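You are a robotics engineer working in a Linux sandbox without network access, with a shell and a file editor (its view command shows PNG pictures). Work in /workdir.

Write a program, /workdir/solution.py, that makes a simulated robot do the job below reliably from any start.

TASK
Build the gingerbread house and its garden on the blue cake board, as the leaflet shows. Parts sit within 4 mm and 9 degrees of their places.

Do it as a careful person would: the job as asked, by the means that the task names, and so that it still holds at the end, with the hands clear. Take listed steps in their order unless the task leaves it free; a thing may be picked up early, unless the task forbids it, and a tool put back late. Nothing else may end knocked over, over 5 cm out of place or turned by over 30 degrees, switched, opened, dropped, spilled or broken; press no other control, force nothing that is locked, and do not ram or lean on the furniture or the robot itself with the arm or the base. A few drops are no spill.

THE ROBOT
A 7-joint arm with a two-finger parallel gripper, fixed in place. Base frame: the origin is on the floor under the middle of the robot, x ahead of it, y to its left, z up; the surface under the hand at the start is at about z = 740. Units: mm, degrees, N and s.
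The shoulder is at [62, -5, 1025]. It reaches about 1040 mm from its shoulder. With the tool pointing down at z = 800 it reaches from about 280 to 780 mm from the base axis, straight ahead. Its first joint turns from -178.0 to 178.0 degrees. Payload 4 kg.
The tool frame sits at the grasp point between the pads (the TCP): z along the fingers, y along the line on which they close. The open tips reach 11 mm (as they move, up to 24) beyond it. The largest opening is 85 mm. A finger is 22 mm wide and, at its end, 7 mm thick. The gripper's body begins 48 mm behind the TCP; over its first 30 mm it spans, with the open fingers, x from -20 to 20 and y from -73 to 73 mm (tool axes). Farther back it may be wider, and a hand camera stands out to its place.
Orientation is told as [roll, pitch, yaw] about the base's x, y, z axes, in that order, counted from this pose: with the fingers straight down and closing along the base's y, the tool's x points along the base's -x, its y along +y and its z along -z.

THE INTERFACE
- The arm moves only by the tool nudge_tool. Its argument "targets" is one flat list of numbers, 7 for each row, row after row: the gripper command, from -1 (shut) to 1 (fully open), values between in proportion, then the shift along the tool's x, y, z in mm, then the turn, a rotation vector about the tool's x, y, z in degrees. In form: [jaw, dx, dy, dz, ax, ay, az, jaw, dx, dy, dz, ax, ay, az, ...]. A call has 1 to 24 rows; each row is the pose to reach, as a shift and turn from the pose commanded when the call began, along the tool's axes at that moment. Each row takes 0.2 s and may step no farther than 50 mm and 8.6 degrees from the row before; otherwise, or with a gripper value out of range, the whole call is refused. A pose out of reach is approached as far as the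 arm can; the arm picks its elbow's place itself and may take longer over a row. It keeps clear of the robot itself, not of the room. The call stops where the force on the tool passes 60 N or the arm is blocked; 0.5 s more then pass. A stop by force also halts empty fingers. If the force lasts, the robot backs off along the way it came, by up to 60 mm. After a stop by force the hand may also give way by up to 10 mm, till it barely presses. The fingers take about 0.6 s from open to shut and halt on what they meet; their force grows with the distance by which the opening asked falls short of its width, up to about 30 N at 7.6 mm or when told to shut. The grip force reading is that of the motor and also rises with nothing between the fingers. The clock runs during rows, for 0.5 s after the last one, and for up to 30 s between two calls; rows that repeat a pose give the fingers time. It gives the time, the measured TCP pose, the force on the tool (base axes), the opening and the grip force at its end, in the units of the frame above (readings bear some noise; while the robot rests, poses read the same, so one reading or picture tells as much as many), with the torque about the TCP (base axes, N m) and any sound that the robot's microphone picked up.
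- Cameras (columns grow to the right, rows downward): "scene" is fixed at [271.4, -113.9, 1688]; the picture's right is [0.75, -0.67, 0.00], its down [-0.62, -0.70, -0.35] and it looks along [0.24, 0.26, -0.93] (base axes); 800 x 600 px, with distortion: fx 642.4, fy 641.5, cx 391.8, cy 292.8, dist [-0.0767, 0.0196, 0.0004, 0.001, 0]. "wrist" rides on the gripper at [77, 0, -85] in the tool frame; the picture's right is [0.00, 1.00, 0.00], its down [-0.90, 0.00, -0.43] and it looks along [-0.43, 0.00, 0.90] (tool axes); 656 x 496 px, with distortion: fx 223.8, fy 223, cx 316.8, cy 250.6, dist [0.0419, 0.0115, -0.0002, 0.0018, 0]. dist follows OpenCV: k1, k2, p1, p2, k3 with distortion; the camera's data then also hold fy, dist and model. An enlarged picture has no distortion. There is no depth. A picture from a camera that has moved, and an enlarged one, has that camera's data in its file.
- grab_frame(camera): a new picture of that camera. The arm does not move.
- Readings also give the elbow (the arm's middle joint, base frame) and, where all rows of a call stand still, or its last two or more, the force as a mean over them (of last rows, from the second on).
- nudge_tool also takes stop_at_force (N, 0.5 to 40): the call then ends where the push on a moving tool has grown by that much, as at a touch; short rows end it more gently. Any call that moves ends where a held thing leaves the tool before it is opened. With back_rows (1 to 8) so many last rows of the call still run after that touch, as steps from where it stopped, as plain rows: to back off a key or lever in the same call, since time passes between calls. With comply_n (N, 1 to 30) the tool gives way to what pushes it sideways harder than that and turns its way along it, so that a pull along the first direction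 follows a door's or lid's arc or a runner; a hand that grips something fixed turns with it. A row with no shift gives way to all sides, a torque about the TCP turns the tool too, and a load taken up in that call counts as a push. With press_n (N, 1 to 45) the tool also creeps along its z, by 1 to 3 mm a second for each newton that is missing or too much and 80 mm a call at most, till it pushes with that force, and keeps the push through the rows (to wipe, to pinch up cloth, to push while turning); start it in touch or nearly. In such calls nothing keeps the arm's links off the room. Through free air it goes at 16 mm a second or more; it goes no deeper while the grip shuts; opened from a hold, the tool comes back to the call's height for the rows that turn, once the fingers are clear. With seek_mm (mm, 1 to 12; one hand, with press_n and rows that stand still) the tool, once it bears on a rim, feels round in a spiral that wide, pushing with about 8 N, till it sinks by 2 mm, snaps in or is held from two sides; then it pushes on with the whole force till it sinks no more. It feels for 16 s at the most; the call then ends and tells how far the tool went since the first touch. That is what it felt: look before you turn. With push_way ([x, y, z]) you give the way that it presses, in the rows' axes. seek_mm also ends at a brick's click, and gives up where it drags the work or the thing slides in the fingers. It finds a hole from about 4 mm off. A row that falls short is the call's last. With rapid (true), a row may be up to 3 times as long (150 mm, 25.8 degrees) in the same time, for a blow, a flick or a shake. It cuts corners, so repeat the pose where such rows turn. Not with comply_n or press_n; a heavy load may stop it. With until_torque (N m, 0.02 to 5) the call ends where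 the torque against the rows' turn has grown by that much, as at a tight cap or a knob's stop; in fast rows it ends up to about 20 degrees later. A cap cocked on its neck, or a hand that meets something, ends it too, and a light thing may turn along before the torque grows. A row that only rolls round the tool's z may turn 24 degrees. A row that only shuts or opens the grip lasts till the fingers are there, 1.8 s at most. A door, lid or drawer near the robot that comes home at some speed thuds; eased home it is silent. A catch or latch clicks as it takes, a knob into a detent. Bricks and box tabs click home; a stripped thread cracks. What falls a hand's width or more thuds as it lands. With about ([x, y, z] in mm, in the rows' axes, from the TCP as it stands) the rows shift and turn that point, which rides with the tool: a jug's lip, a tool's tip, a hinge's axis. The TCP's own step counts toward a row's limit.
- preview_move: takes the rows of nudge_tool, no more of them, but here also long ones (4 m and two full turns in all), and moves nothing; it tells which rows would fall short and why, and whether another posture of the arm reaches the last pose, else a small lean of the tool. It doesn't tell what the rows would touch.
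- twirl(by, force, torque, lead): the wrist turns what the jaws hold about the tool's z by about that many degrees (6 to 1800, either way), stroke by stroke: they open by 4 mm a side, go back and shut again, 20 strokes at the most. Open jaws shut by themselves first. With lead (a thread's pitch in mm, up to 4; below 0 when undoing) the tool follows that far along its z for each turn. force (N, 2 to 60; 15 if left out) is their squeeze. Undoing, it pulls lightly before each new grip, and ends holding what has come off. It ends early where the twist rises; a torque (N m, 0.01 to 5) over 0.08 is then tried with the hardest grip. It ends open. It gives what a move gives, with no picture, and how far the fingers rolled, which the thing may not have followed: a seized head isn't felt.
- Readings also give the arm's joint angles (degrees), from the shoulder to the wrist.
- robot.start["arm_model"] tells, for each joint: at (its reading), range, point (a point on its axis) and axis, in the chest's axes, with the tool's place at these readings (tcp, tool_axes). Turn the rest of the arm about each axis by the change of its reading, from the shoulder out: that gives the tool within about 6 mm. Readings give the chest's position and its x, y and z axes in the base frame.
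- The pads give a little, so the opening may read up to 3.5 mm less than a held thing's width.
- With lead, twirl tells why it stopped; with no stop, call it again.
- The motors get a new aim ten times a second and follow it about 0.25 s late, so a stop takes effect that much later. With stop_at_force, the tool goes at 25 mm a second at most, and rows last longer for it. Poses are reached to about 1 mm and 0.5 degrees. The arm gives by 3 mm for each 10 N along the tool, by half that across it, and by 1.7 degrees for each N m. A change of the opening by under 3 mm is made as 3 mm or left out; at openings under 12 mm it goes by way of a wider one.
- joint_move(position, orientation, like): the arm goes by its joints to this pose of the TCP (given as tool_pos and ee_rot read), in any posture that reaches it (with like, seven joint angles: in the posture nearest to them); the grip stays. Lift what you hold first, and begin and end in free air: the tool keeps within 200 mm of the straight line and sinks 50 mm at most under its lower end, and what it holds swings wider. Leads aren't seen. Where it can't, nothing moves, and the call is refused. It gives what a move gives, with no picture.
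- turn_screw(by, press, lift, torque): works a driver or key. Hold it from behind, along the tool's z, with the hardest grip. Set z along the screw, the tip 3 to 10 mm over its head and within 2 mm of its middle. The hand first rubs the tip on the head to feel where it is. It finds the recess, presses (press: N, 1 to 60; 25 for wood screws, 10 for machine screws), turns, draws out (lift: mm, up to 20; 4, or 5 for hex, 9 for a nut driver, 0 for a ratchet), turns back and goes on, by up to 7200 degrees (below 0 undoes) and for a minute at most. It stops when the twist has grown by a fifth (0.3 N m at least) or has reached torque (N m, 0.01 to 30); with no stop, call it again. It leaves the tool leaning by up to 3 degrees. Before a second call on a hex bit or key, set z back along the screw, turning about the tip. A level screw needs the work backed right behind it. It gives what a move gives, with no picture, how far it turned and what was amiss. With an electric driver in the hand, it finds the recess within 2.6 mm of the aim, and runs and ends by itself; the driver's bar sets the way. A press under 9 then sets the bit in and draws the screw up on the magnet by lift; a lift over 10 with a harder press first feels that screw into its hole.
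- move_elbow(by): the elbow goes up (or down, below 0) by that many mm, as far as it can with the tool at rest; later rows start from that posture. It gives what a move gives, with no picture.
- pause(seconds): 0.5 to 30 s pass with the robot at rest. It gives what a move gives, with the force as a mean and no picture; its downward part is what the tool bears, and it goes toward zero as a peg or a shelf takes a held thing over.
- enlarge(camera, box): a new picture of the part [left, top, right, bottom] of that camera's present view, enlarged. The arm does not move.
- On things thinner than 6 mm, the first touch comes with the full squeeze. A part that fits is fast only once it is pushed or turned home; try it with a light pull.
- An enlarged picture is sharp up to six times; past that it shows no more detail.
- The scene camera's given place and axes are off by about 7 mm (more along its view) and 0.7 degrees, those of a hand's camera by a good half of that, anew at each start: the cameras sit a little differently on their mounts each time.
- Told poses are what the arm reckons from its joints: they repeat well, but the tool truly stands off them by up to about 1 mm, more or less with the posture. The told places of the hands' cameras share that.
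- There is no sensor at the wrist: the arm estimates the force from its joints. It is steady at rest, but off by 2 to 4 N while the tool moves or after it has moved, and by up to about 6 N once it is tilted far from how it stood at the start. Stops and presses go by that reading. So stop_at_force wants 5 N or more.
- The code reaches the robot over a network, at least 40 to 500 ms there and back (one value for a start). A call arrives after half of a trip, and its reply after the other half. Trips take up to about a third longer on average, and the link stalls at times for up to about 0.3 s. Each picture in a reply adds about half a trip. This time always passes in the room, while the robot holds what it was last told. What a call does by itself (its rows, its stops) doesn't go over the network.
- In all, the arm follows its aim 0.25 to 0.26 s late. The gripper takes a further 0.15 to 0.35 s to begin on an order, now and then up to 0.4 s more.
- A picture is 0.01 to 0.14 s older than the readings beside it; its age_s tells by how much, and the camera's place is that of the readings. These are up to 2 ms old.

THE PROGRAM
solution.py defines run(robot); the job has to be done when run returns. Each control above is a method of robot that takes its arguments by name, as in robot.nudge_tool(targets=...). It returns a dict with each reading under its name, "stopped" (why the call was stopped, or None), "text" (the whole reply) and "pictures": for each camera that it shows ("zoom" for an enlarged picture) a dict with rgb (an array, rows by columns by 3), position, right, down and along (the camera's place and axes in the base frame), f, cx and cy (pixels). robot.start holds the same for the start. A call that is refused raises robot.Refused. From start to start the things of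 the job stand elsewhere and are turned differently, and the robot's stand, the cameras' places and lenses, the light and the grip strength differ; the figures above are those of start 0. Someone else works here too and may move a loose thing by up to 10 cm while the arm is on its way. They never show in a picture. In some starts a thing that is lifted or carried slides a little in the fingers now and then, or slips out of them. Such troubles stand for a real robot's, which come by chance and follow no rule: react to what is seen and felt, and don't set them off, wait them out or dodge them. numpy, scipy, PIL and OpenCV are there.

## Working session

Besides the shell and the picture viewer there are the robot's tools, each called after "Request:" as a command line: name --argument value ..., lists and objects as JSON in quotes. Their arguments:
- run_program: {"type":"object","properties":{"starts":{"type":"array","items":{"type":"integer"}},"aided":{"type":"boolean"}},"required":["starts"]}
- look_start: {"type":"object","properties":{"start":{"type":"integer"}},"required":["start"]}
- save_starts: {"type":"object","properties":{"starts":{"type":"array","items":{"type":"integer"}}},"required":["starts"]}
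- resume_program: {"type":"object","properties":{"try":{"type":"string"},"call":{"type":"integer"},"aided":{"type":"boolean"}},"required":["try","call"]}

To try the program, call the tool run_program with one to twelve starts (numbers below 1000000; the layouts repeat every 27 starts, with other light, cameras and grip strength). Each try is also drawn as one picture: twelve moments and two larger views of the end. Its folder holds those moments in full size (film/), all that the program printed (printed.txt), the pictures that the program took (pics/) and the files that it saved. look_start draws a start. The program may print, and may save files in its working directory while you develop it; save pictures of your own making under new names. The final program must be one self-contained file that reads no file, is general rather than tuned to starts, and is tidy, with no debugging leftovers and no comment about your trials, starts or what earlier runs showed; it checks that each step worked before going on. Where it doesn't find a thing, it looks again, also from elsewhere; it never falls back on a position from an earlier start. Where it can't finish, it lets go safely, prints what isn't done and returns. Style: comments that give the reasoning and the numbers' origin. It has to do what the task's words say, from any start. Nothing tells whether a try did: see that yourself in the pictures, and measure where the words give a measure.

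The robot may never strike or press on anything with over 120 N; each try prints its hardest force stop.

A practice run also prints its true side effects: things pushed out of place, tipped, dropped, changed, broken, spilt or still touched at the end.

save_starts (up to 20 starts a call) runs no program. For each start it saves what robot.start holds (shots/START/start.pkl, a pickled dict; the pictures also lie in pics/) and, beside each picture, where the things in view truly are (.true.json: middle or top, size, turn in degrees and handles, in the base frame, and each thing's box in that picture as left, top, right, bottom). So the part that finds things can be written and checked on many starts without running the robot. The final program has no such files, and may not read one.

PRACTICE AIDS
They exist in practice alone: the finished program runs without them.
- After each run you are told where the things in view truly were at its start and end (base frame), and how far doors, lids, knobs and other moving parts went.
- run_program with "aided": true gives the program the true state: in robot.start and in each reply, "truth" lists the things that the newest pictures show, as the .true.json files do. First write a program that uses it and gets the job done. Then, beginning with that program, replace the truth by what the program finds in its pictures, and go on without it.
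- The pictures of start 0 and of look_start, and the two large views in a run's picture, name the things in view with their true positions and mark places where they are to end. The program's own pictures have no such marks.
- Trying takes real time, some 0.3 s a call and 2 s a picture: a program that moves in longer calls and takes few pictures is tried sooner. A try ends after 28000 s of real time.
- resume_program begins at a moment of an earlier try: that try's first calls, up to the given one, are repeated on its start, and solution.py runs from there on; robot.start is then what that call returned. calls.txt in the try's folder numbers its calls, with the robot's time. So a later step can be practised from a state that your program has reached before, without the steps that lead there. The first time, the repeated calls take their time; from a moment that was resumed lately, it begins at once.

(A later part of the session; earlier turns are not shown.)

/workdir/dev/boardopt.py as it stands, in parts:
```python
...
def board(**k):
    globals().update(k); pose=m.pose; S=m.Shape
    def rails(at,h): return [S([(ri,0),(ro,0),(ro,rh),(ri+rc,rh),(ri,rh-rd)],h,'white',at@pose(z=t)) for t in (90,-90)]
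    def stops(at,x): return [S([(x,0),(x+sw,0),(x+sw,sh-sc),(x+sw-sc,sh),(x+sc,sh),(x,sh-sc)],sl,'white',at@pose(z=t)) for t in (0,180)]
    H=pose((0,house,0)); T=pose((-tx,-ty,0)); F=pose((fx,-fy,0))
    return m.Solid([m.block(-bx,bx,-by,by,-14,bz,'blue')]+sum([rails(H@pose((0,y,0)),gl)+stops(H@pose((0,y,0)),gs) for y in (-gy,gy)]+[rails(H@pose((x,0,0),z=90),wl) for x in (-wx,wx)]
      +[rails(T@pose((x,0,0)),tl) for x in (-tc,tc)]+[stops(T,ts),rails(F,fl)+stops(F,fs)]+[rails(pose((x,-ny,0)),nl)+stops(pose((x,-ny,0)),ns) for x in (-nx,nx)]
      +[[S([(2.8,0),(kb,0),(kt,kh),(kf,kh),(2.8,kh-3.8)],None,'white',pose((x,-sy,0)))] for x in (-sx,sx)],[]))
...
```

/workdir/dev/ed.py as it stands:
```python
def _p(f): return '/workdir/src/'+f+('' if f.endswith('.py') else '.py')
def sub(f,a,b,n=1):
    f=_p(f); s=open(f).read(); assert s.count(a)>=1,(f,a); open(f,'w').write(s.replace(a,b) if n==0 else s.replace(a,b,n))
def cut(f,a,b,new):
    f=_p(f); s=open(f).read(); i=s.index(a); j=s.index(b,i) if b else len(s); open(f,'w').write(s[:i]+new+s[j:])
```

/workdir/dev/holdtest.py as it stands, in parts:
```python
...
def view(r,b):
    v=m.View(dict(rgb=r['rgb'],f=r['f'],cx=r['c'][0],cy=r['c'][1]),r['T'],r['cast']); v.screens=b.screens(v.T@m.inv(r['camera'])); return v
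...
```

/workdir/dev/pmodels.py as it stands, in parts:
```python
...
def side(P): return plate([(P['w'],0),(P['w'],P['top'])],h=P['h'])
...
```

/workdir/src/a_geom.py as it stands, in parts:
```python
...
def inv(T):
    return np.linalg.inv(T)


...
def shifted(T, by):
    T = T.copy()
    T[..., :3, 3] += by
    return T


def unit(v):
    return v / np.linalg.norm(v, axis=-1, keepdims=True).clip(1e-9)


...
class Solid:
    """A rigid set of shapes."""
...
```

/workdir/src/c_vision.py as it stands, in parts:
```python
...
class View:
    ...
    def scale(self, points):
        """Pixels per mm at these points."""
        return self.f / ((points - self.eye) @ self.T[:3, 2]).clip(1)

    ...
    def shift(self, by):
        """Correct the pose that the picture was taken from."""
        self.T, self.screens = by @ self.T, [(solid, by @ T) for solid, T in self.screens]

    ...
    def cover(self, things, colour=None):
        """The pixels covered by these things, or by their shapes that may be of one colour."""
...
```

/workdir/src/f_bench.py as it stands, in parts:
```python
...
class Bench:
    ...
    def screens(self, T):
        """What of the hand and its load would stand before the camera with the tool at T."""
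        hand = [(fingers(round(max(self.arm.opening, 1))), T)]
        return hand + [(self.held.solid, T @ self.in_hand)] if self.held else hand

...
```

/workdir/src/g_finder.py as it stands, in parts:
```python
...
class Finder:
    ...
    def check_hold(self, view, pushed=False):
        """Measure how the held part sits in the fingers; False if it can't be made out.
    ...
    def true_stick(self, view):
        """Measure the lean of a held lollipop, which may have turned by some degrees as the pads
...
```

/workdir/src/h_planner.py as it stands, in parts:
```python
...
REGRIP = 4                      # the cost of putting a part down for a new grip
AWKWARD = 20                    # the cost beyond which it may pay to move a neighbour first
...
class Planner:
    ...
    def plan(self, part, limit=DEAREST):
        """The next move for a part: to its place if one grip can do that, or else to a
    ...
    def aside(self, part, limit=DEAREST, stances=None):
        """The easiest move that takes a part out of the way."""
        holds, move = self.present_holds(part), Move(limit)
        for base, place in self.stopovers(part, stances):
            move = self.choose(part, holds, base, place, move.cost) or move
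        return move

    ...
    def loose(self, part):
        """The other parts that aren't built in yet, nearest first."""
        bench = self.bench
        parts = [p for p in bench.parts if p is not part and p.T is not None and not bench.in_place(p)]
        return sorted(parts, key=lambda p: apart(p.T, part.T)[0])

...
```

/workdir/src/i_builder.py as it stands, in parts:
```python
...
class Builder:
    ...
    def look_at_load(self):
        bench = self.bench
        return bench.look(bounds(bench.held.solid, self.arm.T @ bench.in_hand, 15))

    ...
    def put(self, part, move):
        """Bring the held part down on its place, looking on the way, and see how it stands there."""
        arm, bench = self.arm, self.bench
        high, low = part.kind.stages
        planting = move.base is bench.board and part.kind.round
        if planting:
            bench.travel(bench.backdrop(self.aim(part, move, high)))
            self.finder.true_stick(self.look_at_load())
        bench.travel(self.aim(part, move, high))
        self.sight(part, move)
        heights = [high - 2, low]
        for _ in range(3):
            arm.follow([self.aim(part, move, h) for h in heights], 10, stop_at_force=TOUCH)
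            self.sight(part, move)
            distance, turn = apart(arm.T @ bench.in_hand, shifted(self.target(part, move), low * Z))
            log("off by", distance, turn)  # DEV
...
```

```bash
cd /workdir; cat src/h_planner.py; sed -n '/def fault_test/,$p' src/z_dev.py
```

```text
from g_finder import *  # DEV

# ------------------------------------------------------------------ choosing how to hold a part

STANDOFF = pose((0, 0, -45))    # where the open hand waits, from the pose of a grip
STEEPEST = 67                   # beyond this tilt the wrist would come down on the table
REGRIP = 4                      # the cost of putting a part down for a new grip
AWKWARD = 20                    # the cost beyond which it may pay to move a neighbour first
DEAREST = 50                    # the cost beyond which a move isn't worth trying


def tightness(gap):
    """The cost of passing things by so many mm; poses are known to about one."""
    return np.where(gap > 1.2, ((5 - gap) / 2.5) ** 2, np.inf)


def lean(tools):
    return angle(tools[..., :3, 2], -Z)


class Move:
    """A grip, and where the part is to go with it: a pose in the frame of a base."""

    def __init__(self, cost, grip=None, base=None, place=None):
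        self.cost, self.grip, self.base, self.place = cost, grip, base, place

    def __bool__(self):
        """A move without a grip stands for none at all, at the most that one may cost."""
        return self.grip is not None


class Planner:
    """Weighs the grips that suit both ends of a move. Costs are plain numbers, about 1
    for each thing that is rather awkward, and infinite for what can't be done."""

    def __init__(self, bench):
        self.bench, self.arm = bench, bench.arm
        self.failures = collections.Counter()

    def effort(self, tools, lift):
        """What it costs the arm to work at these poses, stand off from them and lift."""
        chain, tilt = self.arm.chain, lean(tools)
        # The camera should look down on the work, not along the table.
        glance = angle(apply(tools, [(0, 0, 40)])[:, 0] - (tools @ self.arm.camera)[:, :3, 3], -Z)
        cost = (tilt / 50) ** 2 + ((tilt - 48).clip(0) / 7) ** 2 + ((glance - 35).clip(0) / 25) ** 2
        cost[tilt > STEEPEST] = np.inf
        left = np.isfinite(cost)
        if left.any():
            poses = np.concatenate([shifted(tools[left], lift * Z), tools[left], tools[left] @ STANDOFF])
            q, reached = chain.solve(poses, roll=168)
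            bend, roll = np.degrees(q[:, 5:]).T
            # The arm is least exact when its elbow or its wrist is straight.
            strain = (1.5 + chain.stretch(poses) / 25).clip(0) ** 2 + (1.5 - np.abs(bend) / 12).clip(0) ** 2
            # The last joint stops at 175 degrees, and how far it has to turn also depends on the elbow.
            strain += (roll / 150) ** 6 + ((np.abs(roll) - 145).clip(0) / 7) ** 2
            cost[left] += np.where(reached, strain, np.inf).reshape(3, -1).mean(0)
        return cost

    def crowding(self, part, T, grip):
        """What it costs to have the hand so near to things, with the part at T: open on its
        way in and out, and shut on its way up and down."""
        bench, tool = self.bench, T @ grip.T
        others = bench.around(part)
        opened = [tool @ shifted(np.eye(4), share * STANDOFF[:3, 3]) for share in (0, 0.2, 0.45, 0.7, 1)]
        opened += [shifted(opened[-1], height * Z) for height in (20, 45, 80)]
        shut = [shifted(tool, height * Z) for height in (0, 10, 25, 50, 80)]
        hand = apply(np.array(opened), hand_points(grip.wide)).reshape(-1, 3)
        gap = min(room(hand, others + [(part.solid, T)]),
                  room(apply(np.array(shut), hand_points(round(grip.width))).reshape(-1, 3), others))
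        # Off the board and the holders, nothing is known of what lies about.
        low = hand[(hand[:, 2] < CLUTTER) & (np.linalg.norm(hand - T[:3, 3], axis=1) > 50)]
        for slab in bench.slabs:
            low = low[~slab.under(low, 15)]
        return tightness(gap) + (CLUTTER - low[:, 2].min(initial=CLUTTER)) / 15

    def holds(self, part, T):
        """The ways to take a part that rests at T, best first: for each the least that it can
        cost, the grip, and a function that works out the full cost, which is slow."""
        ways = part.kind.grips
        ways = [g for g, tilt in zip(ways, lean(T @ np.array([g.T for g in ways]))) if tilt < STEEPEST]
        if not ways:
            return []
        # The finger tips alone rule out most grips in a tight spot. Shut, they may only touch the part.
        tools, own = T @ np.array([g.T for g in ways]), [(part.solid, T)]
        opened = apply(tools, [finger_tips(g.wide) for g in ways])
        shut = apply(np.array([g.T for g in ways]), [finger_tips(round(g.width)) for g in ways])
        tight = tightness(room(opened, self.bench.around(part) + own))
        tight[part.solid.distance(shut, 1).min(-1) < -1.2] = np.inf
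        costs = np.array([g.cost + self.failures[part, g] for g in ways])
        best = np.argsort(costs + tight)[:500]
        costs[best] += self.effort(tools[best], 30)
        found = [(costs[i] + tight[i], ways[i], lru_cache(lambda i=i: costs[i] + self.crowding(part, T, ways[i])))
                 for i in best if np.isfinite(costs[i] + tight[i])]
        return sorted(found, key=lambda hold: hold[0])

    def choose(self, part, holds, base, place, limit):
        """The cheapest move under a limit that takes a part to a place with one of the holds."""
        places = place @ part.kind.flips
        ends, best = base.T @ places, Move(limit)
        # Each term can only add to the cost, so the slow ones are left out where it is too high already.
        for least, grip, full in holds:
            if least >= best.cost - 0.1:
                break
            blind = grip.blind if base is self.bench.board else 0
            if lean(ends @ grip.T).min() < STEEPEST and least + blind < best.cost - 0.1 > full() + blind:
                costs = full() + blind + self.effort(ends @ grip.T, part.kind.stages[0] + 5)
                for j in np.argsort(costs):
                    if costs[j] < best.cost - 0.1:
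                        option = Move(costs[j] + self.crowding(part, ends[j], grip), grip, base, places[j])
                        best = min(best, option, key=lambda move: move.cost)
        return best

    def stopovers(self, part, stances=None):
        """Free places to put a part down, as (base, place): the holders' slots, and the top
        of the flat holder, if possible its middle; there in a steady stance, unless others are given."""
        bench, kind = self.bench, part.kind

        def free(base, places):
            return [(base, S) for S in places if room(surface(part.solid, base.T @ S), bench.around(part, base)) > 4]

        found, skin = [], part.solid.skin(2)[0]
        for x in (10, 70, -45):
            if len(found) < 6:
                places = spun(part.solid.middle * [1, 1, 0], [x * X], 45, stances or kind.steady)
                found += free(bench.flat, [shifted(S, -apply(S, skin)[:, 2].min() * Z) for S in places])
        for base, slots in ((bench.flat, FENCE_RESTS), (bench.slotted, SLOTS)):
            found = free(base, [slot @ S for slot in slots for S in kind.edgewise]) + found
        return found

    def present_holds(self, part):
        return [(0.0, self.bench.grip, lambda: 0.0)] if self.bench.held else self.holds(part, part.T)

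    def plan(self, part, limit=DEAREST):
        """The next move for a part: to its place if one grip can do that, or else to a
        stopover from which another grip can. Its cost is that of the whole way."""
        board, holds = self.bench.board, self.present_holds(part)
        move = self.choose(part, holds, board, part.goal, limit)
        for base, place in self.stopovers(part) if move.cost > 2 * REGRIP else []:
            first = self.choose(part, holds, base, place, move.cost - REGRIP)
            if first:
                onward = self.holds(part, base.T @ place)
                second = self.choose(part, onward, board, part.goal, move.cost - REGRIP - first.cost)
                if second:
                    move = first
                    move.cost += REGRIP + second.cost
        move and log("plan", part.name, move.cost, move.base.name, "w", move.grip.width, "tilts", *[lean(T @ move.grip.T) for T in (part.T, move.base.T @ move.place)])  # DEV
        return move

    def aside(self, part, limit=DEAREST, stances=None):
        """The easiest move that takes a part out of the way."""
        holds, move = self.present_holds(part), Move(limit)
        for base, place in self.stopovers(part, stances):
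            move = self.choose(part, holds, base, place, move.cost) or move
        return move

    def anyhow(self, part):
        """For a held part that can't be put down at rest, such as a lollipop held from above:
        it is leant over on its foot as far as the arm allows, and left to topple the rest of the way."""
        moves = (self.aside(part, stances=[pose(y=slant)]) for slant in (65, 55, 40, 20))
        return next(filter(None, moves), None)

    def loose(self, part):
        """The other parts that aren't built in yet, nearest first."""
        bench = self.bench
        parts = [p for p in bench.parts if p is not part and p.T is not None and not bench.in_place(p)]
        return sorted(parts, key=lambda p: apart(p.T, part.T)[0])

    def blocker(self, part):
        """A loose part that is where this one is to go, or None."""
        points = apply(self.bench.board.T @ part.goal, part.solid.skin(3)[0])
        return next((p for p in self.loose(part) if p.solid.distance(apply(inv(p.T), points), 5).min() < 1.5), None)

    def hindrance(self, part, cost):
        """A loose part nearby without which this one's move would cost much less, or None."""
        for other in self.loose(part)[:3] if cost > AWKWARD else []:
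            T, other.T = other.T, None
            freed = self.plan(part, cost - 2 * REGRIP)
            other.T = T
            if freed and self.aside(other, cost - 2 * REGRIP):
                return other
        return None

    def entry(self, part, target):
        """The tool's poses along that way into the held part's place which suits the arm best."""
        bench, chain = self.bench, self.arm.chain

        def cost(tools):
            q, reached = chain.solve(tools, roll=170)
            hand = apply(tools, hand_points(round(bench.grip.width))).reshape(-1, 3)
            return not reached.all(), -min(room(hand, bench.around()), 3), np.abs(q[:, 5:] - [1.2, 0]).max(0).sum()

        return min((target @ np.array(way) @ inv(bench.in_hand) for way in part.entries), key=cost, default=[])
def fault_test(B):
    b,arm,P=B.bench,B.arm,B.planner; red,yellow=b.parts[9:11]; k=int(b.board.T[0,3]+b.board.T[1,3]); rng=np.random.default_rng(k)
    misses={red:1+k%2,yellow:3}; stops={red:0,yellow:k%2}
    probe,take,aim=B.probe,B.take,B.aim
    def missing(p,mv):
        if misses[p]:
            misses[p]-=1; off=apply(pose(z=rng.random()*360),5*X); log('TESTMISS',p.name,off)
            B.aim=lambda p,m,h: shifted(aim(p,m,h),off)
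            try: arm.follow([B.aim(p,mv,20)],6); probe(p,mv)
            finally: B.aim=aim
            print('the miss went unnoticed')
        probe(p,mv)
    def stopping(p,g):
        take(p,g)
        if stops.get(p):
            stops[p]-=1; arm.stopped='test stop'; raise Setback('test stop')
    B.probe,B.take=missing,stopping
    undone=B.undone; B.undone=lambda:[p for p in undone() if p in (red,yellow)]
```

```bash
cd /workdir; grep -n "def " src/g_finder.py; sed -n '/def check_hold/,/def check_board/p' src/g_finder.py; sed -n '/def true_stick/,/^    def /p' src/g_finder.py; grep -n "SOCKET" src/*.py
```

```text
20:def bounds(solid, T, more=0.0):
25:def levelled(T, z):
29:def surface(solid, T):
33:def stayed(part, T):
38:def merit(found):
42:def best_fit(solid, starts, views, freedom, others=(), reaches=(5,), pivot=None):
50:def right_side_up(T, views, others):
54:    def redness(S):
61:def blue_patch(picture):
77:    def __init__(self, bench):
80:    def climb(self, height):
94:    def overview(self, spot):
111:    def spots_to_try(self):
120:    def find_board(self, views, centre, reach, mount=None):
137:    def remount(self, correction, views):
142:    def survey(self):
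176:    def take_stock(self, views=None):
207:    def follow_board(self, views):
216:    def follow_holder(self, holder, views):
234:    def find_leaflet(self, views):
242:    def find_holder(self, holder, views):
259:    def balance(self, views, shades, known):
266:    def calibrate(self, distant):
282:    def refit(self, part, views, freedom=None):
290:    def confirm(self, part, view, freedom=None, least=GOOD):
296:    def measure(self, part, views, others):
299:        def likelihood(found):
312:    def study(self, part, views=()):
340:    def seek(self, part):
347:    def fit_board(self, view, place):
355:    def check_board(self, view, place):
362:    def check_hold(self, view, pushed=False):
374:        def after(drops, shift):
393:    def true_stick(self, view):
427:    def search(self, part, views, centre, reach):
454:        def possible(T):
    def check_hold(self, view, pushed=False):
        """Measure how the held part sits in the fingers; False if it can't be made out.

        The camera sees a plate edge on, and can't tell how far that has slid along its line
        of sight. Other parts are also looked for where they would be after a slide: down by
        their weight, or up if they may have been pushed against something.
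        """
        bench, part, grip = self.bench, self.bench.held, self.bench.grip
        tool, others = view.T @ inv(self.arm.camera), bench.around(bench.leaflet)
        bare = copy.copy(view)
        bare.screens = view.screens[:1]

        def after(drops, shift):
            starts = [shifted(tool @ bench.gripped, -drop * Z) for drop in drops]
            return best_fit(part.solid, starts, [bare], (*shift, *grip.contact.play), others, (2, 4), tool @ grip.pivot)

        found = after([0], (1, 0.5, 0.7))
        log("hold", "q%.2f/%.2f s%.2f n%d" % (found.quality, found.weakest, found.support, found.count), untwist(inv(tool @ grip.pivot) @ found.T @ grip.T @ grip.pivot), true_off(part, found.T))  # DEV
        if not (part.kind.flat or grip.contact is FACES):
            slid = after([-3, -6, -9, -12] if pushed else [2, 5, 8], (2, 0.5, 2))
            # A ball's outline tells too little of its distance to show a slide along the line of sight.
            plain = not part.kind.round or view.across(slid.T, found.T) > SLIP
            if plain and slid.quality > 0.7 and slid.support > found.support + 0.12:
                log("slid", "q%.2f/%.2f s%.2f n%d" % (slid.quality, slid.weakest, slid.support, slid.count), untwist(inv(tool @ grip.pivot) @ slid.T @ grip.T @ grip.pivot), true_off(part, slid.T))  # DEV
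                found, bench.gripped = slid, inv(tool) @ slid.T
        if found.quality > GOOD:
            bench.trued &= view.across(found.T, tool @ bench.in_hand) < SLIP
            if not bench.trued:
                bench.in_hand = inv(tool) @ found.T
        return found.quality > GOOD

    def true_stick(self, view):
        """Measure the lean of a held lollipop, which may have turned by some degrees as the pads
        closed. Its stick is as grey as the sockets and rails, but stands out from the blue board."""
        bench = self.bench
        bench.trued = False
        self.check_hold(view)
        tool = view.T @ inv(self.arm.camera)
        head = (tool @ bench.in_hand)[:3, 3]
        turns = np.mgrid[-12:12.1:0.4, -12:12.1:0.4, :1].reshape(3, -1).T
        leans = (tool @ bench.gripped)[:3, :3] @ Rotation.from_rotvec(turns, degrees=True).as_matrix()
        axes = -leans[:, None, :, 2]
        sight = unit(head + STICK * axes - view.eye)
        side = unit(np.cross(axes, sight))
        # For each lean, points on the outline: along both sides of the lower half, and round the end.
        along = np.r_[np.arange(30, STICK, 3), np.full(7, STICK), np.arange(30, STICK, 3)][:, None]
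        around = np.radians(np.r_[np.full(9, -90), np.linspace(-60, 60, 7), np.full(9, 90)])[:, None]
        normals = np.sin(around) * side + np.cos(around) * np.cross(axes, side)
        outline, out = head + along * axes + 2 * normals, unit(np.cross(sight, np.cross(normals, sight)))
        inner, outer = (view.project(outline + gap * out) for gap in (-0.6, 0.6))
        # log(red / blue) is about -0.33 for the board and 0 for the stick.
        grey = view.chroma().sum(2).clip(-0.4, -0.05)
        # The outlines of the fingers and the head must not pass for the stick's.
        before = view.cover([view.screens[0], (Solid(bench.held.solid.shapes[:2]), tool @ bench.in_hand)])
        free = np.float32(cv2.distanceTransform(1 - before, cv2.DIST_L2, 3) > 0.5 * view.scale(head))
        contrast = (sample(grey, inner) - sample(grey, outer)) * sample(free, inner) * sample(free, outer)
        # A point on a clear edge gives 0.3. Under five of them tell nothing, and the least lean is the likeliest.
        best = np.argmax(contrast.sum(1).clip(1.5) - 0.008 * np.sum(turns ** 2, 1))
        log("stick", turns[best], contrast[best].sum(), contrast[best, 9:16].mean())  # DEV
        T = pose(head)
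        T[:3, :3] = leans[best]
        bench.gripped = bench.in_hand = inv(tool) @ T
        bench.trued = True
        show("stick", [view], [], bench)  # DEV

    def search(self, part, views, centre, reach):
        """Look through the views for a part that may be lying anywhere within reach."""
        bench, kind = self.bench, part.kind
        others = bench.around(part, bench.leaflet)
        clues = Clues(views, bench.around(part), part.solid.radius)
        # What belongs on top of the house may also have come to rest there.
        heights = TABLE_TOP + np.arange(5, max(80, part.goal[2, 3] + 40), 6)
        places = clues.spots(kind.colour, grid(centre, reach, 5, heights), 4, 400)
        if kind.round:
            # First the head, then the way its stick points.
            heads = clues.hunt(Solid(part.solid.shapes[:1]), spun(0 * Z, places, 360), (4, 4, 4, 0, 0, 0), keep=2)
            stances = [pose(y=lean) for lean in range(0, 140, 6)]
            starts = [T for H in heads
                      for T in clues.hunt(part.solid, spun(0 * Z, [H[:3, 3]], 6, stances), (1, 1, 1, 3, 3, 3), keep=2)]
        else:
            # Most often it rests level on the table or a slab, but it may also lean on something.
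            middle = part.solid.middle
            level = [shifted(S, -apply(S, middle) * [1, 1, 0]) for S in kind.stances]
            starts = clues.hunt(part.solid, spun(0 * Z, bench.ground(places), 15, level), (4, 4, 0, 0, 0, 8), keep=4)
            starts += clues.hunt(part.solid, spun(middle, places, 20, kind.stances), (4, 4, 4, 6, 6, 10), keep=6)
        # What slips out over its place may also have dropped right in.
        starts.append(bench.board.T @ part.goal)
        fits = [best_fit(part.solid, [T], views, (4, 4, 4, 8, 8, 8), others, [4]) for T in starts]
        for found in fits if part.solid is ROOF else []:
            found.T = right_side_up(found.T, views, others)
        for f in fits: log("  candidate", f, room(surface(part.solid, f.T) + 2.5 * Z, others))  # DEV

        def possible(T):
            """It can't be inside other things, given that its height is known to 2.5 mm and
            the rest to 2, nor any higher than they could hold it."""
            points = surface(part.solid, T)
            return room(points + 2.5 * Z, others) > -2 and points[:, 2].min() < TABLE_TOP + 110

        fits = [f for f in fits if f.quality > GOOD and f.count > 20 and possible(f.T)]
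        if fits:
            found = max(fits, key=merit)
            log("search", part.name, found, true_off(part, found.T))  # DEV
            part.T, part.base = kind.plain(found.T), None
        return bool(fits)
    def true_stick(self, view):
        """Measure the lean of a held lollipop, which may have turned by some degrees as the pads
        closed. Its stick is as grey as the sockets and rails, but stands out from the blue board."""
        bench = self.bench
        bench.trued = False
        self.check_hold(view)
        tool = view.T @ inv(self.arm.camera)
        head = (tool @ bench.in_hand)[:3, 3]
        turns = np.mgrid[-12:12.1:0.4, -12:12.1:0.4, :1].reshape(3, -1).T
        leans = (tool @ bench.gripped)[:3, :3] @ Rotation.from_rotvec(turns, degrees=True).as_matrix()
        axes = -leans[:, None, :, 2]
        sight = unit(head + STICK * axes - view.eye)
        side = unit(np.cross(axes, sight))
        # For each lean, points on the outline: along both sides of the lower half, and round the end.
        along = np.r_[np.arange(30, STICK, 3), np.full(7, STICK), np.arange(30, STICK, 3)][:, None]
        around = np.radians(np.r_[np.full(9, -90), np.linspace(-60, 60, 7), np.full(9, 90)])[:, None]
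        normals = np.sin(around) * side + np.cos(around) * np.cross(axes, side)
        outline, out = head + along * axes + 2 * normals, unit(np.cross(sight, np.cross(normals, sight)))
        inner, outer = (view.project(outline + gap * out) for gap in (-0.6, 0.6))
        # log(red / blue) is about -0.33 for the board and 0 for the stick.
        grey = view.chroma().sum(2).clip(-0.4, -0.05)
        # The outlines of the fingers and the head must not pass for the stick's.
        before = view.cover([view.screens[0], (Solid(bench.held.solid.shapes[:2]), tool @ bench.in_hand)])
        free = np.float32(cv2.distanceTransform(1 - before, cv2.DIST_L2, 3) > 0.5 * view.scale(head))
        contrast = (sample(grey, inner) - sample(grey, outer)) * sample(free, inner) * sample(free, outer)
        # A point on a clear edge gives 0.3. Under five of them tell nothing, and the least lean is the likeliest.
        best = np.argmax(contrast.sum(1).clip(1.5) - 0.008 * np.sum(turns ** 2, 1))
        log("stick", turns[best], contrast[best].sum(), contrast[best, 9:16].mean())  # DEV
        T = pose(head)
        T[:3, :3] = leans[best]
        bench.gripped = bench.in_hand = inv(tool) @ T
        bench.trued = True
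        show("stick", [view], [], bench)  # DEV

    def search(self, part, views, centre, reach):
src/b_models.py:66:SOCKET_TOP = 14.4
src/b_models.py:85:    return [Shape([(2.8, 0), (7.7, 0), (6.5, SOCKET_TOP), (3.9, SOCKET_TOP), (2.8, 10.7)], None, colour, at)]
src/b_models.py:95:SOCKETS = [pose((x, -58, 0)) for x in (-24, 24)]
src/b_models.py:107:    + [socket(at, "white") for at in SOCKETS], []))
src/e_parts.py:260:        Part("red lollipop", lollipop_kind("red"), SOCKETS[0] @ head, flat, STICK_RESTS[0] @ head),
src/e_parts.py:261:        Part("yellow lollipop", lollipop_kind("yellow"), SOCKETS[1] @ head, flat, STICK_RESTS[1] @ head),
src/i_builder.py:79:        arm.follow([self.aim(part, move, SOCKET_TOP - 8)], 6, stop_at_force=TOUCH)
```

```bash
cd /workdir; for s in 2019 2014; do echo == $s; grep -v "   arm " runs/097_start$s/log.txt | grep -v " confirm " | grep -E "TESTMISS|hold q|SETBACK|stick|seated|left |plan|MOVED|pinch" | cut -c1-170; done
```

```text
== 2019
[72/30] plan red lollipop 0.41 board w 22.55 tilts 18.91 19.96
[96/31] pinch 22.55 2.00 22.40 5.60
[100/31] hold q0.99/0.97 s0.76 n89 [0.47 0.1  0.8  0.81 1.53 0.32] true-est [ 1.   0.4 -0.2] tilt 2/2 yaw -4.0/86
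[100/31] stick [ 1.2 -1.6  0. ] 7.30 0.30
[103/31] hold q0.98/0.97 s0.71 n91 [0.5  0.11 0.78 0.78 1.47 0.56] true-est [ 1.1 -0.1 -0.7] tilt 0/1 yaw -4.0/86
[105/32] hold q0.97/0.94 s0.60 n90 [0.56 0.1  0.73 0.83 1.54 0.57] true-est [ 0.7  0.2 -0.5] tilt 0/1 yaw -4.0/86
[108/32] TESTMISS red lollipop [-3.95  3.07  0.  ]
[110/32] SETBACK red lollipop the arm was stopped: stopped in row 5: the force on the tool changed by as much as was asked; the commanded pose now lies on the row's line,
[110/33] hold q0.95/0.91 s0.56 n84 [0.19 0.07 0.5  1.14 0.56 0.45] true-est [1.4 0.6 0.3] tilt 1/1 yaw -4.0/86
[121/37] plan red lollipop 0.16 board w 22.55 tilts 19.13 20.00
[128/37] hold q1.00/1.00 s0.74 n83 [0.17 0.07 0.49 1.16 0.46 0.43] true-est [ 1.3  0.1 -0. ] tilt 1/1 yaw -3.0/86
[128/37] stick [0.4 0.8 0. ] 6.90 0.31
[130/37] hold q0.99/0.97 s0.68 n84 [0.31 0.1  0.34 1.21 0.47 0.34] true-est [1.9 0.3 0.4] tilt 0/0 yaw -3.0/86
[133/38] hold q0.98/0.94 s0.60 n84 [0.3  0.09 0.36 1.23 0.59 0.36] true-est [ 1.3 -0.2  0. ] tilt 0/0 yaw -3.0/86
[135/39] TESTMISS red lollipop [5.   0.02 0.  ]
[138/39] hold q0.91/0.68 s0.48 n62 [-0.7   0.    0.19  2.41  1.39  0.73] true-est [1.7 0.4 3.9] tilt 2/1 yaw -3.0/86
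[138/39] SETBACK red lollipop it has missed its socket
[149/43] plan red lollipop 0.16 board w 22.55 tilts 19.13 20.00
[156/43] hold q0.96/0.85 s0.63 n74 [-1.   -0.03  0.09  0.78  0.39  0.27] true-est [2.6 1.2 3.6] tilt 2/2 yaw -3.0/86
[156/44] stick [-0.8  0.4  0. ] 6.47 0.29
[159/44] hold q0.88/0.47 s0.55 n73 [-1.07  0.02 -0.02  0.79  0.51  0.2 ] true-est [2.8 1.3 3.7] tilt 0/0 yaw -3.0/86
[161/44] hold q0.90/0.56 s0.51 n71 [-0.99 -0.    0.11  0.92  0.47  0.21] true-est [2.8 0.6 4.3] tilt 0/0 yaw -3.0/86
[165/45] hold q0.91/0.86 s0.41 n60 [-1.56  0.03 -0.49 -0.75 -1.24 -0.35] true-est [3.4 1.4 3.2] tilt 2/3 yaw -3.0/85
[165/45] SETBACK red lollipop it has missed its socket
[188/50] hold q0.85/0.62 s0.40 n75 [-2.16  0.07 -0.35  1.12  0.19  0.2 ] true-est [3.4 0.1 4.1] tilt 64/64 yaw 59.0/-173
[190/50] hold q0.81/0.65 s0.37 n75 [-1.92 -0.03 -0.39  0.72 -1.07 -0.03] true-est [4.  0.4 3.8] tilt 65/66 yaw 61.0/-170
[193/50] seated 0.28 0.11
[196/50] MOVED red lollipop [537.0, 348.0, 757.0] 61.00 80 pic 36
[200/52] left 82.07 150.76 TRUE [255.  149.  -30.6] tilt 80
[207/61] plan red lollipop 10.09 board w 22.00 tilts 25.24 55.00
[226/63] pinch 17.70 0.45 17.50 1.00
[228/63] pinch 17.70 0.80 17.50 2.20
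[231/63] pinch 17.70 0.90 17.50 3.80
[234/63] hold q0.89/0.40 s0.53 n134 [ 0.82 -0.09  0.45 -0.06  1.11 -0.48] true-est [ 0.8 -0.  -0. ] tilt 0/1 yaw 45.0/45
[236/64] hold q0.81/0.30 s0.48 n131 [ 0.88 -0.1   0.58 -0.21  0.88 -0.4 ] true-est [ 0.9 -0.2  0.1] tilt 1/0 yaw 45.0/45
[239/64] seated 0.62 0.31
[242/64] MOVED gingerbread roof piece [485.0, 319.0, 762.0] 45.00 0 pic 43
[246/66] study left roof q0.94/0.80 s0.65 n408 at [484.5 317.7 750.2] ypr [45.   0.   0.1] true-est [ 1.3  0.6 -0.8] tilt 0/0 yaw 45.0/45
[246/66] left 0.31 0.14 TRUE [255.7 -19.3 -85.2] tilt 0
[252/68] plan red lollipop 10.26 board w 22.00 tilts 24.44 55.00
[264/68] pinch 22.00 2.00 22.00 11.50
[275/68] hold q0.92/0.64 s0.64 n58 [ 0.48 -0.09  1.2  -0.17  0.28 -0.34] true-est [-1.   0.5  0. ] tilt 0/0 yaw 55.0/-79
[275/68] stick [0.4 0.  0. ] 2.89 0.19
[280/69] hold q0.85/0.57 s0.48 n59 [ 0.53 -0.1   1.26 -0.12  0.06 -0.37] true-est [-1.3  1.1  0.1] tilt 0/1 yaw 55.0/-79
[282/69] hold q0.79/0.64 s0.40 n59 [ 0.53 -0.1   1.23 -0.14  0.1  -0.41] true-est [-0.8  0.9 -0. ] tilt 1/0 yaw 55.0/-79
[286/70] hold q0.75/0.10 s0.45 n44 [ 0.55 -0.09  1.29 -0.29 -0.72 -0.59] true-est [-1.9  0.7  0.4] tilt 1/1 yaw 55.0/-79
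[289/70] seated 0.58 0.09
[292/70] MOVED red lollipop [258.0, 441.0, 788.0] 55.00 5 pic 52
[296/71] left 0.83 5.03 TRUE [ 2.  -1.   0.5] tilt 5
[296/73] plan yellow lollipop 0.36 board w 22.60 tilts 13.95 20.00
[307/73] pinch 22.60 2.00 22.40 4.90
[307/73] SETBACK yellow lollipop test stop
[307/73] hold q0.91/0.82 s0.45 n58 [ 0.76 -0.03  0.19  0.26  0.61  0.25] true-est [1.6 1.1 0.3] tilt 3/3 yaw -45.0/45
[319/77] plan yellow lollipop 0.18 board w 22.60 tilts 16.60 20.00
[326/77] hold q0.97/0.87 s0.68 n74 [ 0.85 -0.02  0.2   0.38  1.41  0.4 ] true-est [1.5 0.1 0.9] tilt 1/1 yaw -34.0/56
[326/77] stick [ 0.8 -1.6  0. ] 6.26 0.26
[329/77] hold q0.97/0.87 s0.66 n78 [0.92 0.04 0.14 0.39 1.28 0.59] true-est [1.4 0.4 0.5] tilt 0/0 yaw -34.0/56
[331/78] hold q0.94/0.87 s0.56 n77 [0.89 0.02 0.14 0.39 1.33 0.58] true-est [1.2 0.6 0.4] tilt 0/0 yaw -34.0/56
[333/78] TESTMISS yellow lollipop [-4.83 -1.28  0.  ]
[336/78] hold q0.98/0.92 s0.51 n60 [-0.45  0.03 -0.19 -0.05  0.57  0.35] true-est [1.9 1.5 4.8] tilt 1/1 yaw -34.0/56
[336/78] SETBACK yellow lollipop it has missed its socket
[346/82] plan yellow lollipop 0.18 board w 22.60 tilts 16.60 20.00
[352/82] hold q0.77/0.61 s0.48 n72 [-0.47  0.08 -0.37 -4.47  5.43  0.01] true-est [1.6 1.3 4.8] tilt 6/7 yaw -33.0/56
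[352/82] stick [-5.6 -1.6  0. ] 6.03 0.28
[355/83] hold q0.91/0.86 s0.51 n69 [-0.63  0.21 -0.45 -9.04  2.59 -1.55] true-est [4.  1.4 6.3] tilt 4/4 yaw -31.0/56
[358/83] hold q0.91/0.85 s0.43 n67 [-0.72  0.18 -0.41 -9.08  2.81 -1.53] true-est [4.1 1.6 5.5] tilt 4/4 yaw -31.0/56
[360/83] TESTMISS yellow lollipop [ 3.75 -3.31  0.  ]
[363/83] hold q0.87/0.76 s0.41 n61 [-0.73  0.25 -0.42 -9.89  2.59 -1.78] true-est [3.7 1.2 6.4] tilt 5/5 yaw -31.0/56
[363/84] SETBACK yellow lollipop it has missed its socket
[383/88] hold q0.70/0.10 s0.41 n65 [ 4.85  0.12 -6.5  -9.88  0.63 -2.1 ] true-est [ 1.2 -0.3 -0.8] tilt 65/65 yaw 46.0/135
[385/88] hold q0.86/0.39 s0.40 n52 [ 4.98  0.4  -6.19 -6.81 -2.1  -1.87] true-est [ 2.1 -0.6 -1. ] tilt 65/68 yaw 46.0/135
[387/88] hold q0.81/0.69 s0.36 n59 [ 4.98  0.35 -6.3  -6.6   0.52 -1.63] true-est [ 1.1 -1.2 -0.5] tilt 61/63 yaw 49.0/135
[389/89] hold q0.74/0.14 s0.45 n56 [ 5.06  0.3  -6.29 -9.66 -0.35 -1.89] true-est [ 1.3 -0.5 -0.9] tilt 64/65 yaw 49.0/133
[392/89] seated 0.53 0.06
[395/89] MOVED yellow lollipop [540.0, 341.0, 757.0] 47.00 80 pic 77
[398/90] left 2.65 13.01 TRUE [214.2 146.6 -30.6] tilt 80
[404/92] plan yellow lollipop 11.11 board w 22.00 tilts 25.43 55.00
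[412/92] pinch 22.00 2.00 22.00 11.80
[420/92] hold q0.78/0.22 s0.53 n56 [-0.31 -0.    0.57 -0.38  0.74 -0.03] true-est [-1.   1.2 -2.8] tilt 1/1 yaw 81.0/-19
[420/92] stick [0. 0. 0.] 3.48 0.24
[423/92] hold q0.90/0.85 s0.53 n63 [-4.27 -0.12  7.53 -0.34 -2.34 -0.27] true-est [1.1 0.4 5.4] tilt 1/2 yaw 81.0/-19
[425/93] hold q0.78/0.53 s0.39 n63 [-4.31 -0.09  7.58 -0.3  -1.17 -0.  ] true-est [1.2 1.  5.5] tilt 1/1 yaw 81.0/-19
[427/93] TESTMISS yellow lollipop [ 4.04 -2.94  0.  ]
[431/93] hold q0.76/0.63 s0.40 n59 [-4.25 -0.08  7.55 -0.23 -1.56  0.33] true-est [1.1 0.6 5.6] tilt 2/1 yaw 81.0/-19
[432/93] hold q0.71/0.48 s0.34 n57 [-4.11 -0.17  7.65  0.37 -1.41  1.56] true-est [3.3 0.1 4.8] tilt 5/2 yaw 80.0/-19
[435/94] seated 3.34 0.61
[438/94] MOVED red lollipop [255.0, 445.0, 788.0] 54.00 6 pic 87
[438/94] MOVED yellow lollipop [274.0, 396.0, 762.0] -101.00 80 pic 87
[450/99] left 22.07 80.10 TRUE [ -1.7 -18.4 -25.5] tilt 80
[459/102] plan yellow lollipop 9.58 board w 20.20 tilts 36.85 55.00
[472/103] pinch 20.20 2.00 20.90 11.90
[478/103] hold q0.97/0.90 s0.41 n46 [ 0.28  0.12 -0.55 -3.    0.23 -2.11] true-est [-0.9 -0.2 -0.5] tilt 4/4 yaw -171.0/-139
[478/103] stick [3.6 1.2 0. ] 1.98 0.28
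[480/103] hold q0.98/0.94 s0.49 n41 [ 0.25  0.07 -0.44 -3.03  0.17 -2.07] true-est [-0.5 -0.4 -0.6] tilt 1/0 yaw -171.0/-139
[483/104] hold q1.00/1.00 s0.48 n40 [ 0.26  0.07 -0.44 -2.98  0.18 -2.02] true-est [-0.8 -0.2 -0.4] tilt 1/0 yaw -171.0/-139
[487/104] hold q0.86/0.77 s0.49 n35 [ 0.23  0.06 -0.48 -2.71  0.28 -1.77] true-est [-0.8 -0.4 -1. ] tilt 1/0 yaw -171.0/-139
[489/104] seated 1.22 0.12
[492/104] MOVED yellow lollipop [287.0, 408.0, 788.0] -171.00 2 pic 98
[496/106] left 0.98 2.38 TRUE [-2.1 -0.7  0.5] tilt 2
== 2014
[82/30] plan red lollipop 0.00 board w 22 tilts 2.32 0.04
[105/31] pinch 22 2.00 22.40 4.20
[110/31] hold q0.97/0.93 s0.74 n98 [-0.28  0.34 -0.06  0.11  1.72 -0.04] true-est [ 0.1 -0.3 -0.2] tilt 2/2 yaw -58.0/32
[110/31] stick [-0.4 -2.   0. ] 6.83 0.27
[113/31] hold q0.98/0.96 s0.74 n97 [-0.21  0.35 -0.15  0.11  1.74  0.  ] true-est [ 0.4  0.3 -0.6] tilt 0/0 yaw -58.0/32
[117/32] hold q0.97/0.93 s0.69 n97 [-0.18  0.36 -0.17  0.14  1.78 -0.  ] true-est [-0.3 -0.4 -0.5] tilt 0/0 yaw -58.0/32
[120/32] TESTMISS red lollipop [3.26 3.79 0.  ]
[124/32] SETBACK red lollipop the arm was stopped: stopped in row 6: the force on the tool changed by as much as was asked; the commanded pose now lies on the row's line,
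[124/32] hold q0.98/0.96 s0.58 n86 [-1.92  0.44 -0.97  0.08 -1.44  0.07] true-est [ 2.7 -0.3  2.4] tilt 1/3 yaw -58.0/32
[137/37] plan red lollipop 0.00 board w 22 tilts 2.79 0.00
[146/37] hold q0.98/0.96 s0.76 n94 [-0.58  0.41 -0.38  0.27  0.01  0.  ] true-est [ 0.6 -0.3  0.2] tilt 2/2 yaw -63.0/32
[146/38] stick [0.8 1.6 0. ] 6.80 0.29
[150/38] hold q0.98/0.96 s0.75 n94 [-0.47  0.39 -0.51  0.27  0.04  0.  ] true-est [ 0.3 -0.2  0.3] tilt 0/0 yaw -63.0/32
[153/38] hold q0.96/0.93 s0.70 n93 [-0.5   0.41 -0.52  0.24 -0.01 -0.  ] true-est [ 0.6  0.2 -0.4] tilt 0/0 yaw -63.0/32
[158/39] hold q0.96/0.92 s0.61 n83 [-0.45  0.43 -0.51  0.28 -0.35 -0.01] true-est [ 0.7 -0.5 -0.1] tilt 0/0 yaw -63.0/32
[161/39] seated 0.53 0.14
[165/39] MOVED red lollipop [480.0, 142.0, 788.0] -63.00 4 pic 24
[169/41] left 0.93 3.51 TRUE [1.2 1.7 0.5] tilt 4
[169/42] plan yellow lollipop 0.01 board w 22 tilts 5.21 0.00
[181/42] pinch 22 2.00 22.40 5.80
[185/42] hold q0.98/0.97 s0.69 n97 [-0.46  0.3  -0.    0.09  1.8  -0.09] true-est [ 0.5  0.2 -0.6] tilt 2/2 yaw -58.0/32
[185/42] stick [-0.4 -2.4  0. ] 6.49 0.28
[189/42] hold q0.97/0.93 s0.65 n97 [-0.38  0.4  -0.05  0.23  1.72 -0.03] true-est [ 0.8  0.1 -0.5] tilt 0/1 yaw -58.0/32
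[192/43] hold q0.98/0.96 s0.65 n97 [-0.38  0.41 -0.03  0.24  1.77 -0.04] true-est [ 0.3  0.1 -0.6] tilt 0/1 yaw -58.0/32
[195/43] TESTMISS yellow lollipop [4.96 0.61 0.  ]
[199/43] SETBACK yellow lollipop the arm was stopped: stopped in row 5: the force on the tool changed by as much as was asked; the commanded pose now lies on the row's li
[199/43] hold q0.96/0.89 s0.55 n91 [-1.54  0.44 -0.71  0.61  0.37 -0.  ] true-est [ 1.7 -0.7  1.7] tilt 1/2 yaw -58.0/32
[212/48] plan yellow lollipop 0.00 board w 22 tilts 5.02 0.00
[220/49] hold q0.95/0.88 s0.63 n98 [-1.5   0.39 -0.68  0.6   1.12  0.01] true-est [ 1.2 -0.1  1.4] tilt 1/1 yaw -58.0/32
[220/49] stick [0.8 0.4 0. ] 6.12 0.28
[224/49] hold q0.98/0.96 s0.65 n97 [-1.36  0.44 -0.94  0.67  1.04 -0.06] true-est [ 1.1 -0.3  1.4] tilt 1/1 yaw -58.0/32
[227/49] hold q0.96/0.93 s0.62 n97 [-1.34  0.45 -0.95  0.7   1.1  -0.08] true-est [ 1.2 -0.9  0.7] tilt 1/1 yaw -58.0/32
[230/50] TESTMISS yellow lollipop [-2.47 -4.35  0.  ]
[234/50] hold q0.93/0.80 s0.61 n76 [-2.54  0.56 -0.89  1.79  5.62 -0.11] true-est [ 0.  -0.3  4.7] tilt 2/4 yaw -59.0/32
[234/50] SETBACK yellow lollipop it has missed its socket
[247/55] plan yellow lollipop 0.00 board w 22 tilts 5.02 0.00
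[256/55] hold q0.87/0.84 s0.41 n99 [-4.47  0.52 -1.63  3.69  5.65  0.04] true-est [0.9 0.4 3.6] tilt 4/2 yaw -61.0/32
[256/55] stick [2.4 0.  0. ] 3.17 0.28
[260/55] hold q0.89/0.54 s0.58 n94 [-4.96  0.59 -1.82  3.19  1.36 -0.18] true-est [ 2.8 -0.3  3.2] tilt 0/0 yaw -61.0/32
[263/56] hold q0.84/0.43 s0.55 n99 [-5.01  0.57 -1.83  3.14  1.42 -0.12] true-est [ 2.9 -0.3  3.4] tilt 0/0 yaw -61.0/32
[266/56] TESTMISS yellow lollipop [-4.86 -1.16  0.  ]
[268/56] SETBACK yellow lollipop it has shifted in the fingers
[280/61] plan yellow lollipop 0.00 board w 22 tilts 5.02 0.00
[288/61] hold q0.91/0.64 s0.54 n100 [-6.19  0.56 -2.2   3.13  1.86 -0.02] true-est [ 2.5 -0.6  3.1] tilt 1/1 yaw -62.0/32
[288/61] stick [-0.4 -1.2  0. ] 4.73 0.26
[291/61] hold q0.93/0.78 s0.59 n97 [-6.25  0.56 -2.35  3.13  1.93  0.01] true-est [ 2.4 -0.2  2.1] tilt 0/0 yaw -62.0/31
[295/62] hold q0.94/0.79 s0.57 n99 [-6.28  0.55 -2.39  3.15  1.98  0.05] true-est [ 2.2 -0.5  2.4] tilt 0/0 yaw -62.0/31
[300/62] hold q0.94/0.85 s0.56 n90 [-6.12  0.55 -2.98  2.31 -1.45  0.  ] true-est [ 2.3 -0.5  1.7] tilt 3/4 yaw -62.0/31
[303/63] seated 1.13 0.11
[307/63] MOVED yellow lollipop [482.0, 96.0, 788.0] -64.00 5 pic 51
[310/64] left 1.11 5.30 TRUE [-0.7  2.3  0.5] tilt 5
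```

```bash
cd /workdir; cat replay.py | head -60; cat > /tmp/e1.py <<'EOF'
import sys; sys.path.insert(0,'dev')
from ed import sub
sub('g_finder.py','''    def true_stick(self, view):
        """Measure the lean of a held lollipop, which may have turned by some degrees as the pads
        closed. Its stick is as grey as the sockets and rails, but stands out from the blue board."""
        bench = self.bench
        bench.trued = False
        self.check_hold(view)
        tool = view.T @ inv(self.arm.camera)
        head = (tool @ bench.in_hand)[:3, 3]
''','''    def true_stick(self, view, pushed):
        """Measure the lean of a held lollipop, which may have turned by some degrees as the pads
        closed. Its stick is as grey as the sockets and rails, but stands out from the blue board."""
        bench, tool = self.bench, view.T @ inv(self.arm.camera)
        bench.trued = False
        self.check_hold(view)
        # A push drives the head straight up, which the picture can't tell from a shift to the side.
        # The rise is taken by least squares, given that it is likely to be four times such a shift.
        for _ in range(3 if pushed else 0):
            before, head = ((tool @ T)[:3, 3] for T in (bench.gripped, bench.in_hand))
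            sight = unit(head - view.eye)
            up = Z - sight[2] * sight
            rise = (head - before) @ up / (up @ up + 1 / 4 ** 2)
            bench.gripped = inv(tool) @ shifted(tool @ bench.gripped, rise * Z)
            self.check_hold(view)
        head = (tool @ bench.in_hand)[:3, 3]
''')
sub('g_finder.py','''        before = view.cover([view.screens[0], (Solid(bench.held.solid.shapes[:2]), tool @ bench.in_hand)])
        free = np.float32(cv2.distanceTransform(1 - before, cv2.DIST_L2, 3) > 0.5 * view.scale(head))''','''        hidden = view.cover([view.screens[0], (Solid(bench.held.solid.shapes[:2]), tool @ bench.in_hand)])
        free = np.float32(cv2.distanceTransform(1 - hidden, cv2.DIST_L2, 3) > 0.5 * view.scale(head))''')
sub('i_builder.py','self.finder.true_stick(self.look_at_load())','self.finder.true_stick(self.look_at_load(), pushed=self.jolts > 0)')
sub('h_planner.py','''        for other in self.loose(part)[:3] if cost > AWKWARD else []:
            T, other.T = other.T, None
            freed = self.plan(part, cost - 2 * REGRIP)
            other.T = T
            if freed and self.aside(other, cost - 2 * REGRIP):
                return other
        return None
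''','''        limit = cost - 2 * REGRIP

        def eased(other, T):
            now, other.T = other.T, T
            move = self.plan(part, limit)
            other.T = now
            return move

        for other in self.loose(part)[:3] if cost > AWKWARD else []:
            # It must not be just as much in the way where it would be put.
            move = eased(other, None) and self.aside(other, limit)
            if move and eased(other, move.base.T @ move.place):
                return other
        return None
''')
EOF
python /tmp/e1.py; grep -n "true_stick" src/*.py
```

```text
import sys,pickle,os,glob,subprocess,importlib.util,traceback,json,numpy as np
def load():
    p='/tmp/sol_%d.py'%os.getpid(); subprocess.run(['python','/workdir/build.py',p]); sp=importlib.util.spec_from_file_location('sol',p); m=importlib.util.module_from_spec(sp); sp.loader.exec_module(m); return m
class End(BaseException): pass
class Replay:
    replay=True
    class Refused(Exception): pass
    def __init__(s,d,limit=10**9):
        s.f=open(d+'/tape.txt'); s.n=0; s.limit=limit
        s.pics=sorted(glob.glob(d+'/pics/*.png'),key=lambda p:int(os.path.basename(p).split('_')[0]))
        st=json.loads(s.f.readline())
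        if 'wrist' not in st.get('pictures',{}):
            st.setdefault('pictures',{})['wrist']=json.load(open(next(f for f in s.pics if f.endswith('_wrist.png'))[:-3]+'json'))
        s.start=s.fill(st)
    def fill(s,r):
        import cv2
        for cam,p in (r.get('pictures') or {}).items():
            f=next((f for f in s.pics if f.endswith('_'+cam+'.png')),None)
            if f is None: raise End('pictures ended')
            s.pics.remove(f)
            for k in ('position','right','down','along','dist'):
                if k in p: p[k]=np.array(p[k])
            p['rgb']=np.ascontiguousarray(cv2.imread(f)[...,::-1])
        return r
    def __getattr__(s,name):
        def call(**kw):
            l=s.f.readline()
            if not l: raise End('tape ended')
            n,r=json.loads(l)
            s.n+=1
            if s.n>s.limit: raise End('limit')
            if n!=name: raise End('diverged at call %d: %s vs %s'%(s.n,name,n))
            if isinstance(r,str): raise s.Refused(r)
            s.m._state['truth']=r.get('truth') or s.m._state.get('truth')
            return s.fill(r)
        return call
def truth(start):
    th=[]
    for c in ('scene','wrist'):
        for t in json.load(open(f'/workdir/shots/{start%27}/pics/000_{c}.true.json'))['things']:
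            if not any(u['name']==t['name'] and u['centre']==t['centre'] for u in th): th.append(t)
    return th
def replay(d,show=True,limit=10**9,m=None):
    m=m or load(); o=d+'/re'; os.makedirs(o,exist_ok=True)
    for f in glob.glob(o+'/*'): os.remove(f)
    m._state.update(dir=o,show=show,n=0)
    Replay.m=m
    try: m.run(Replay(d,limit))
    except End as e: print(e)
    return m
if __name__=='__main__': replay(sys.argv[1].rstrip('/'),limit=int(sys.argv[2]) if len(sys.argv)>2 else 10**9)
src/g_finder.py:393:    def true_stick(self, view, pushed):
src/i_builder.py:101:            self.finder.true_stick(self.look_at_load(), pushed=self.jolts > 0)
```

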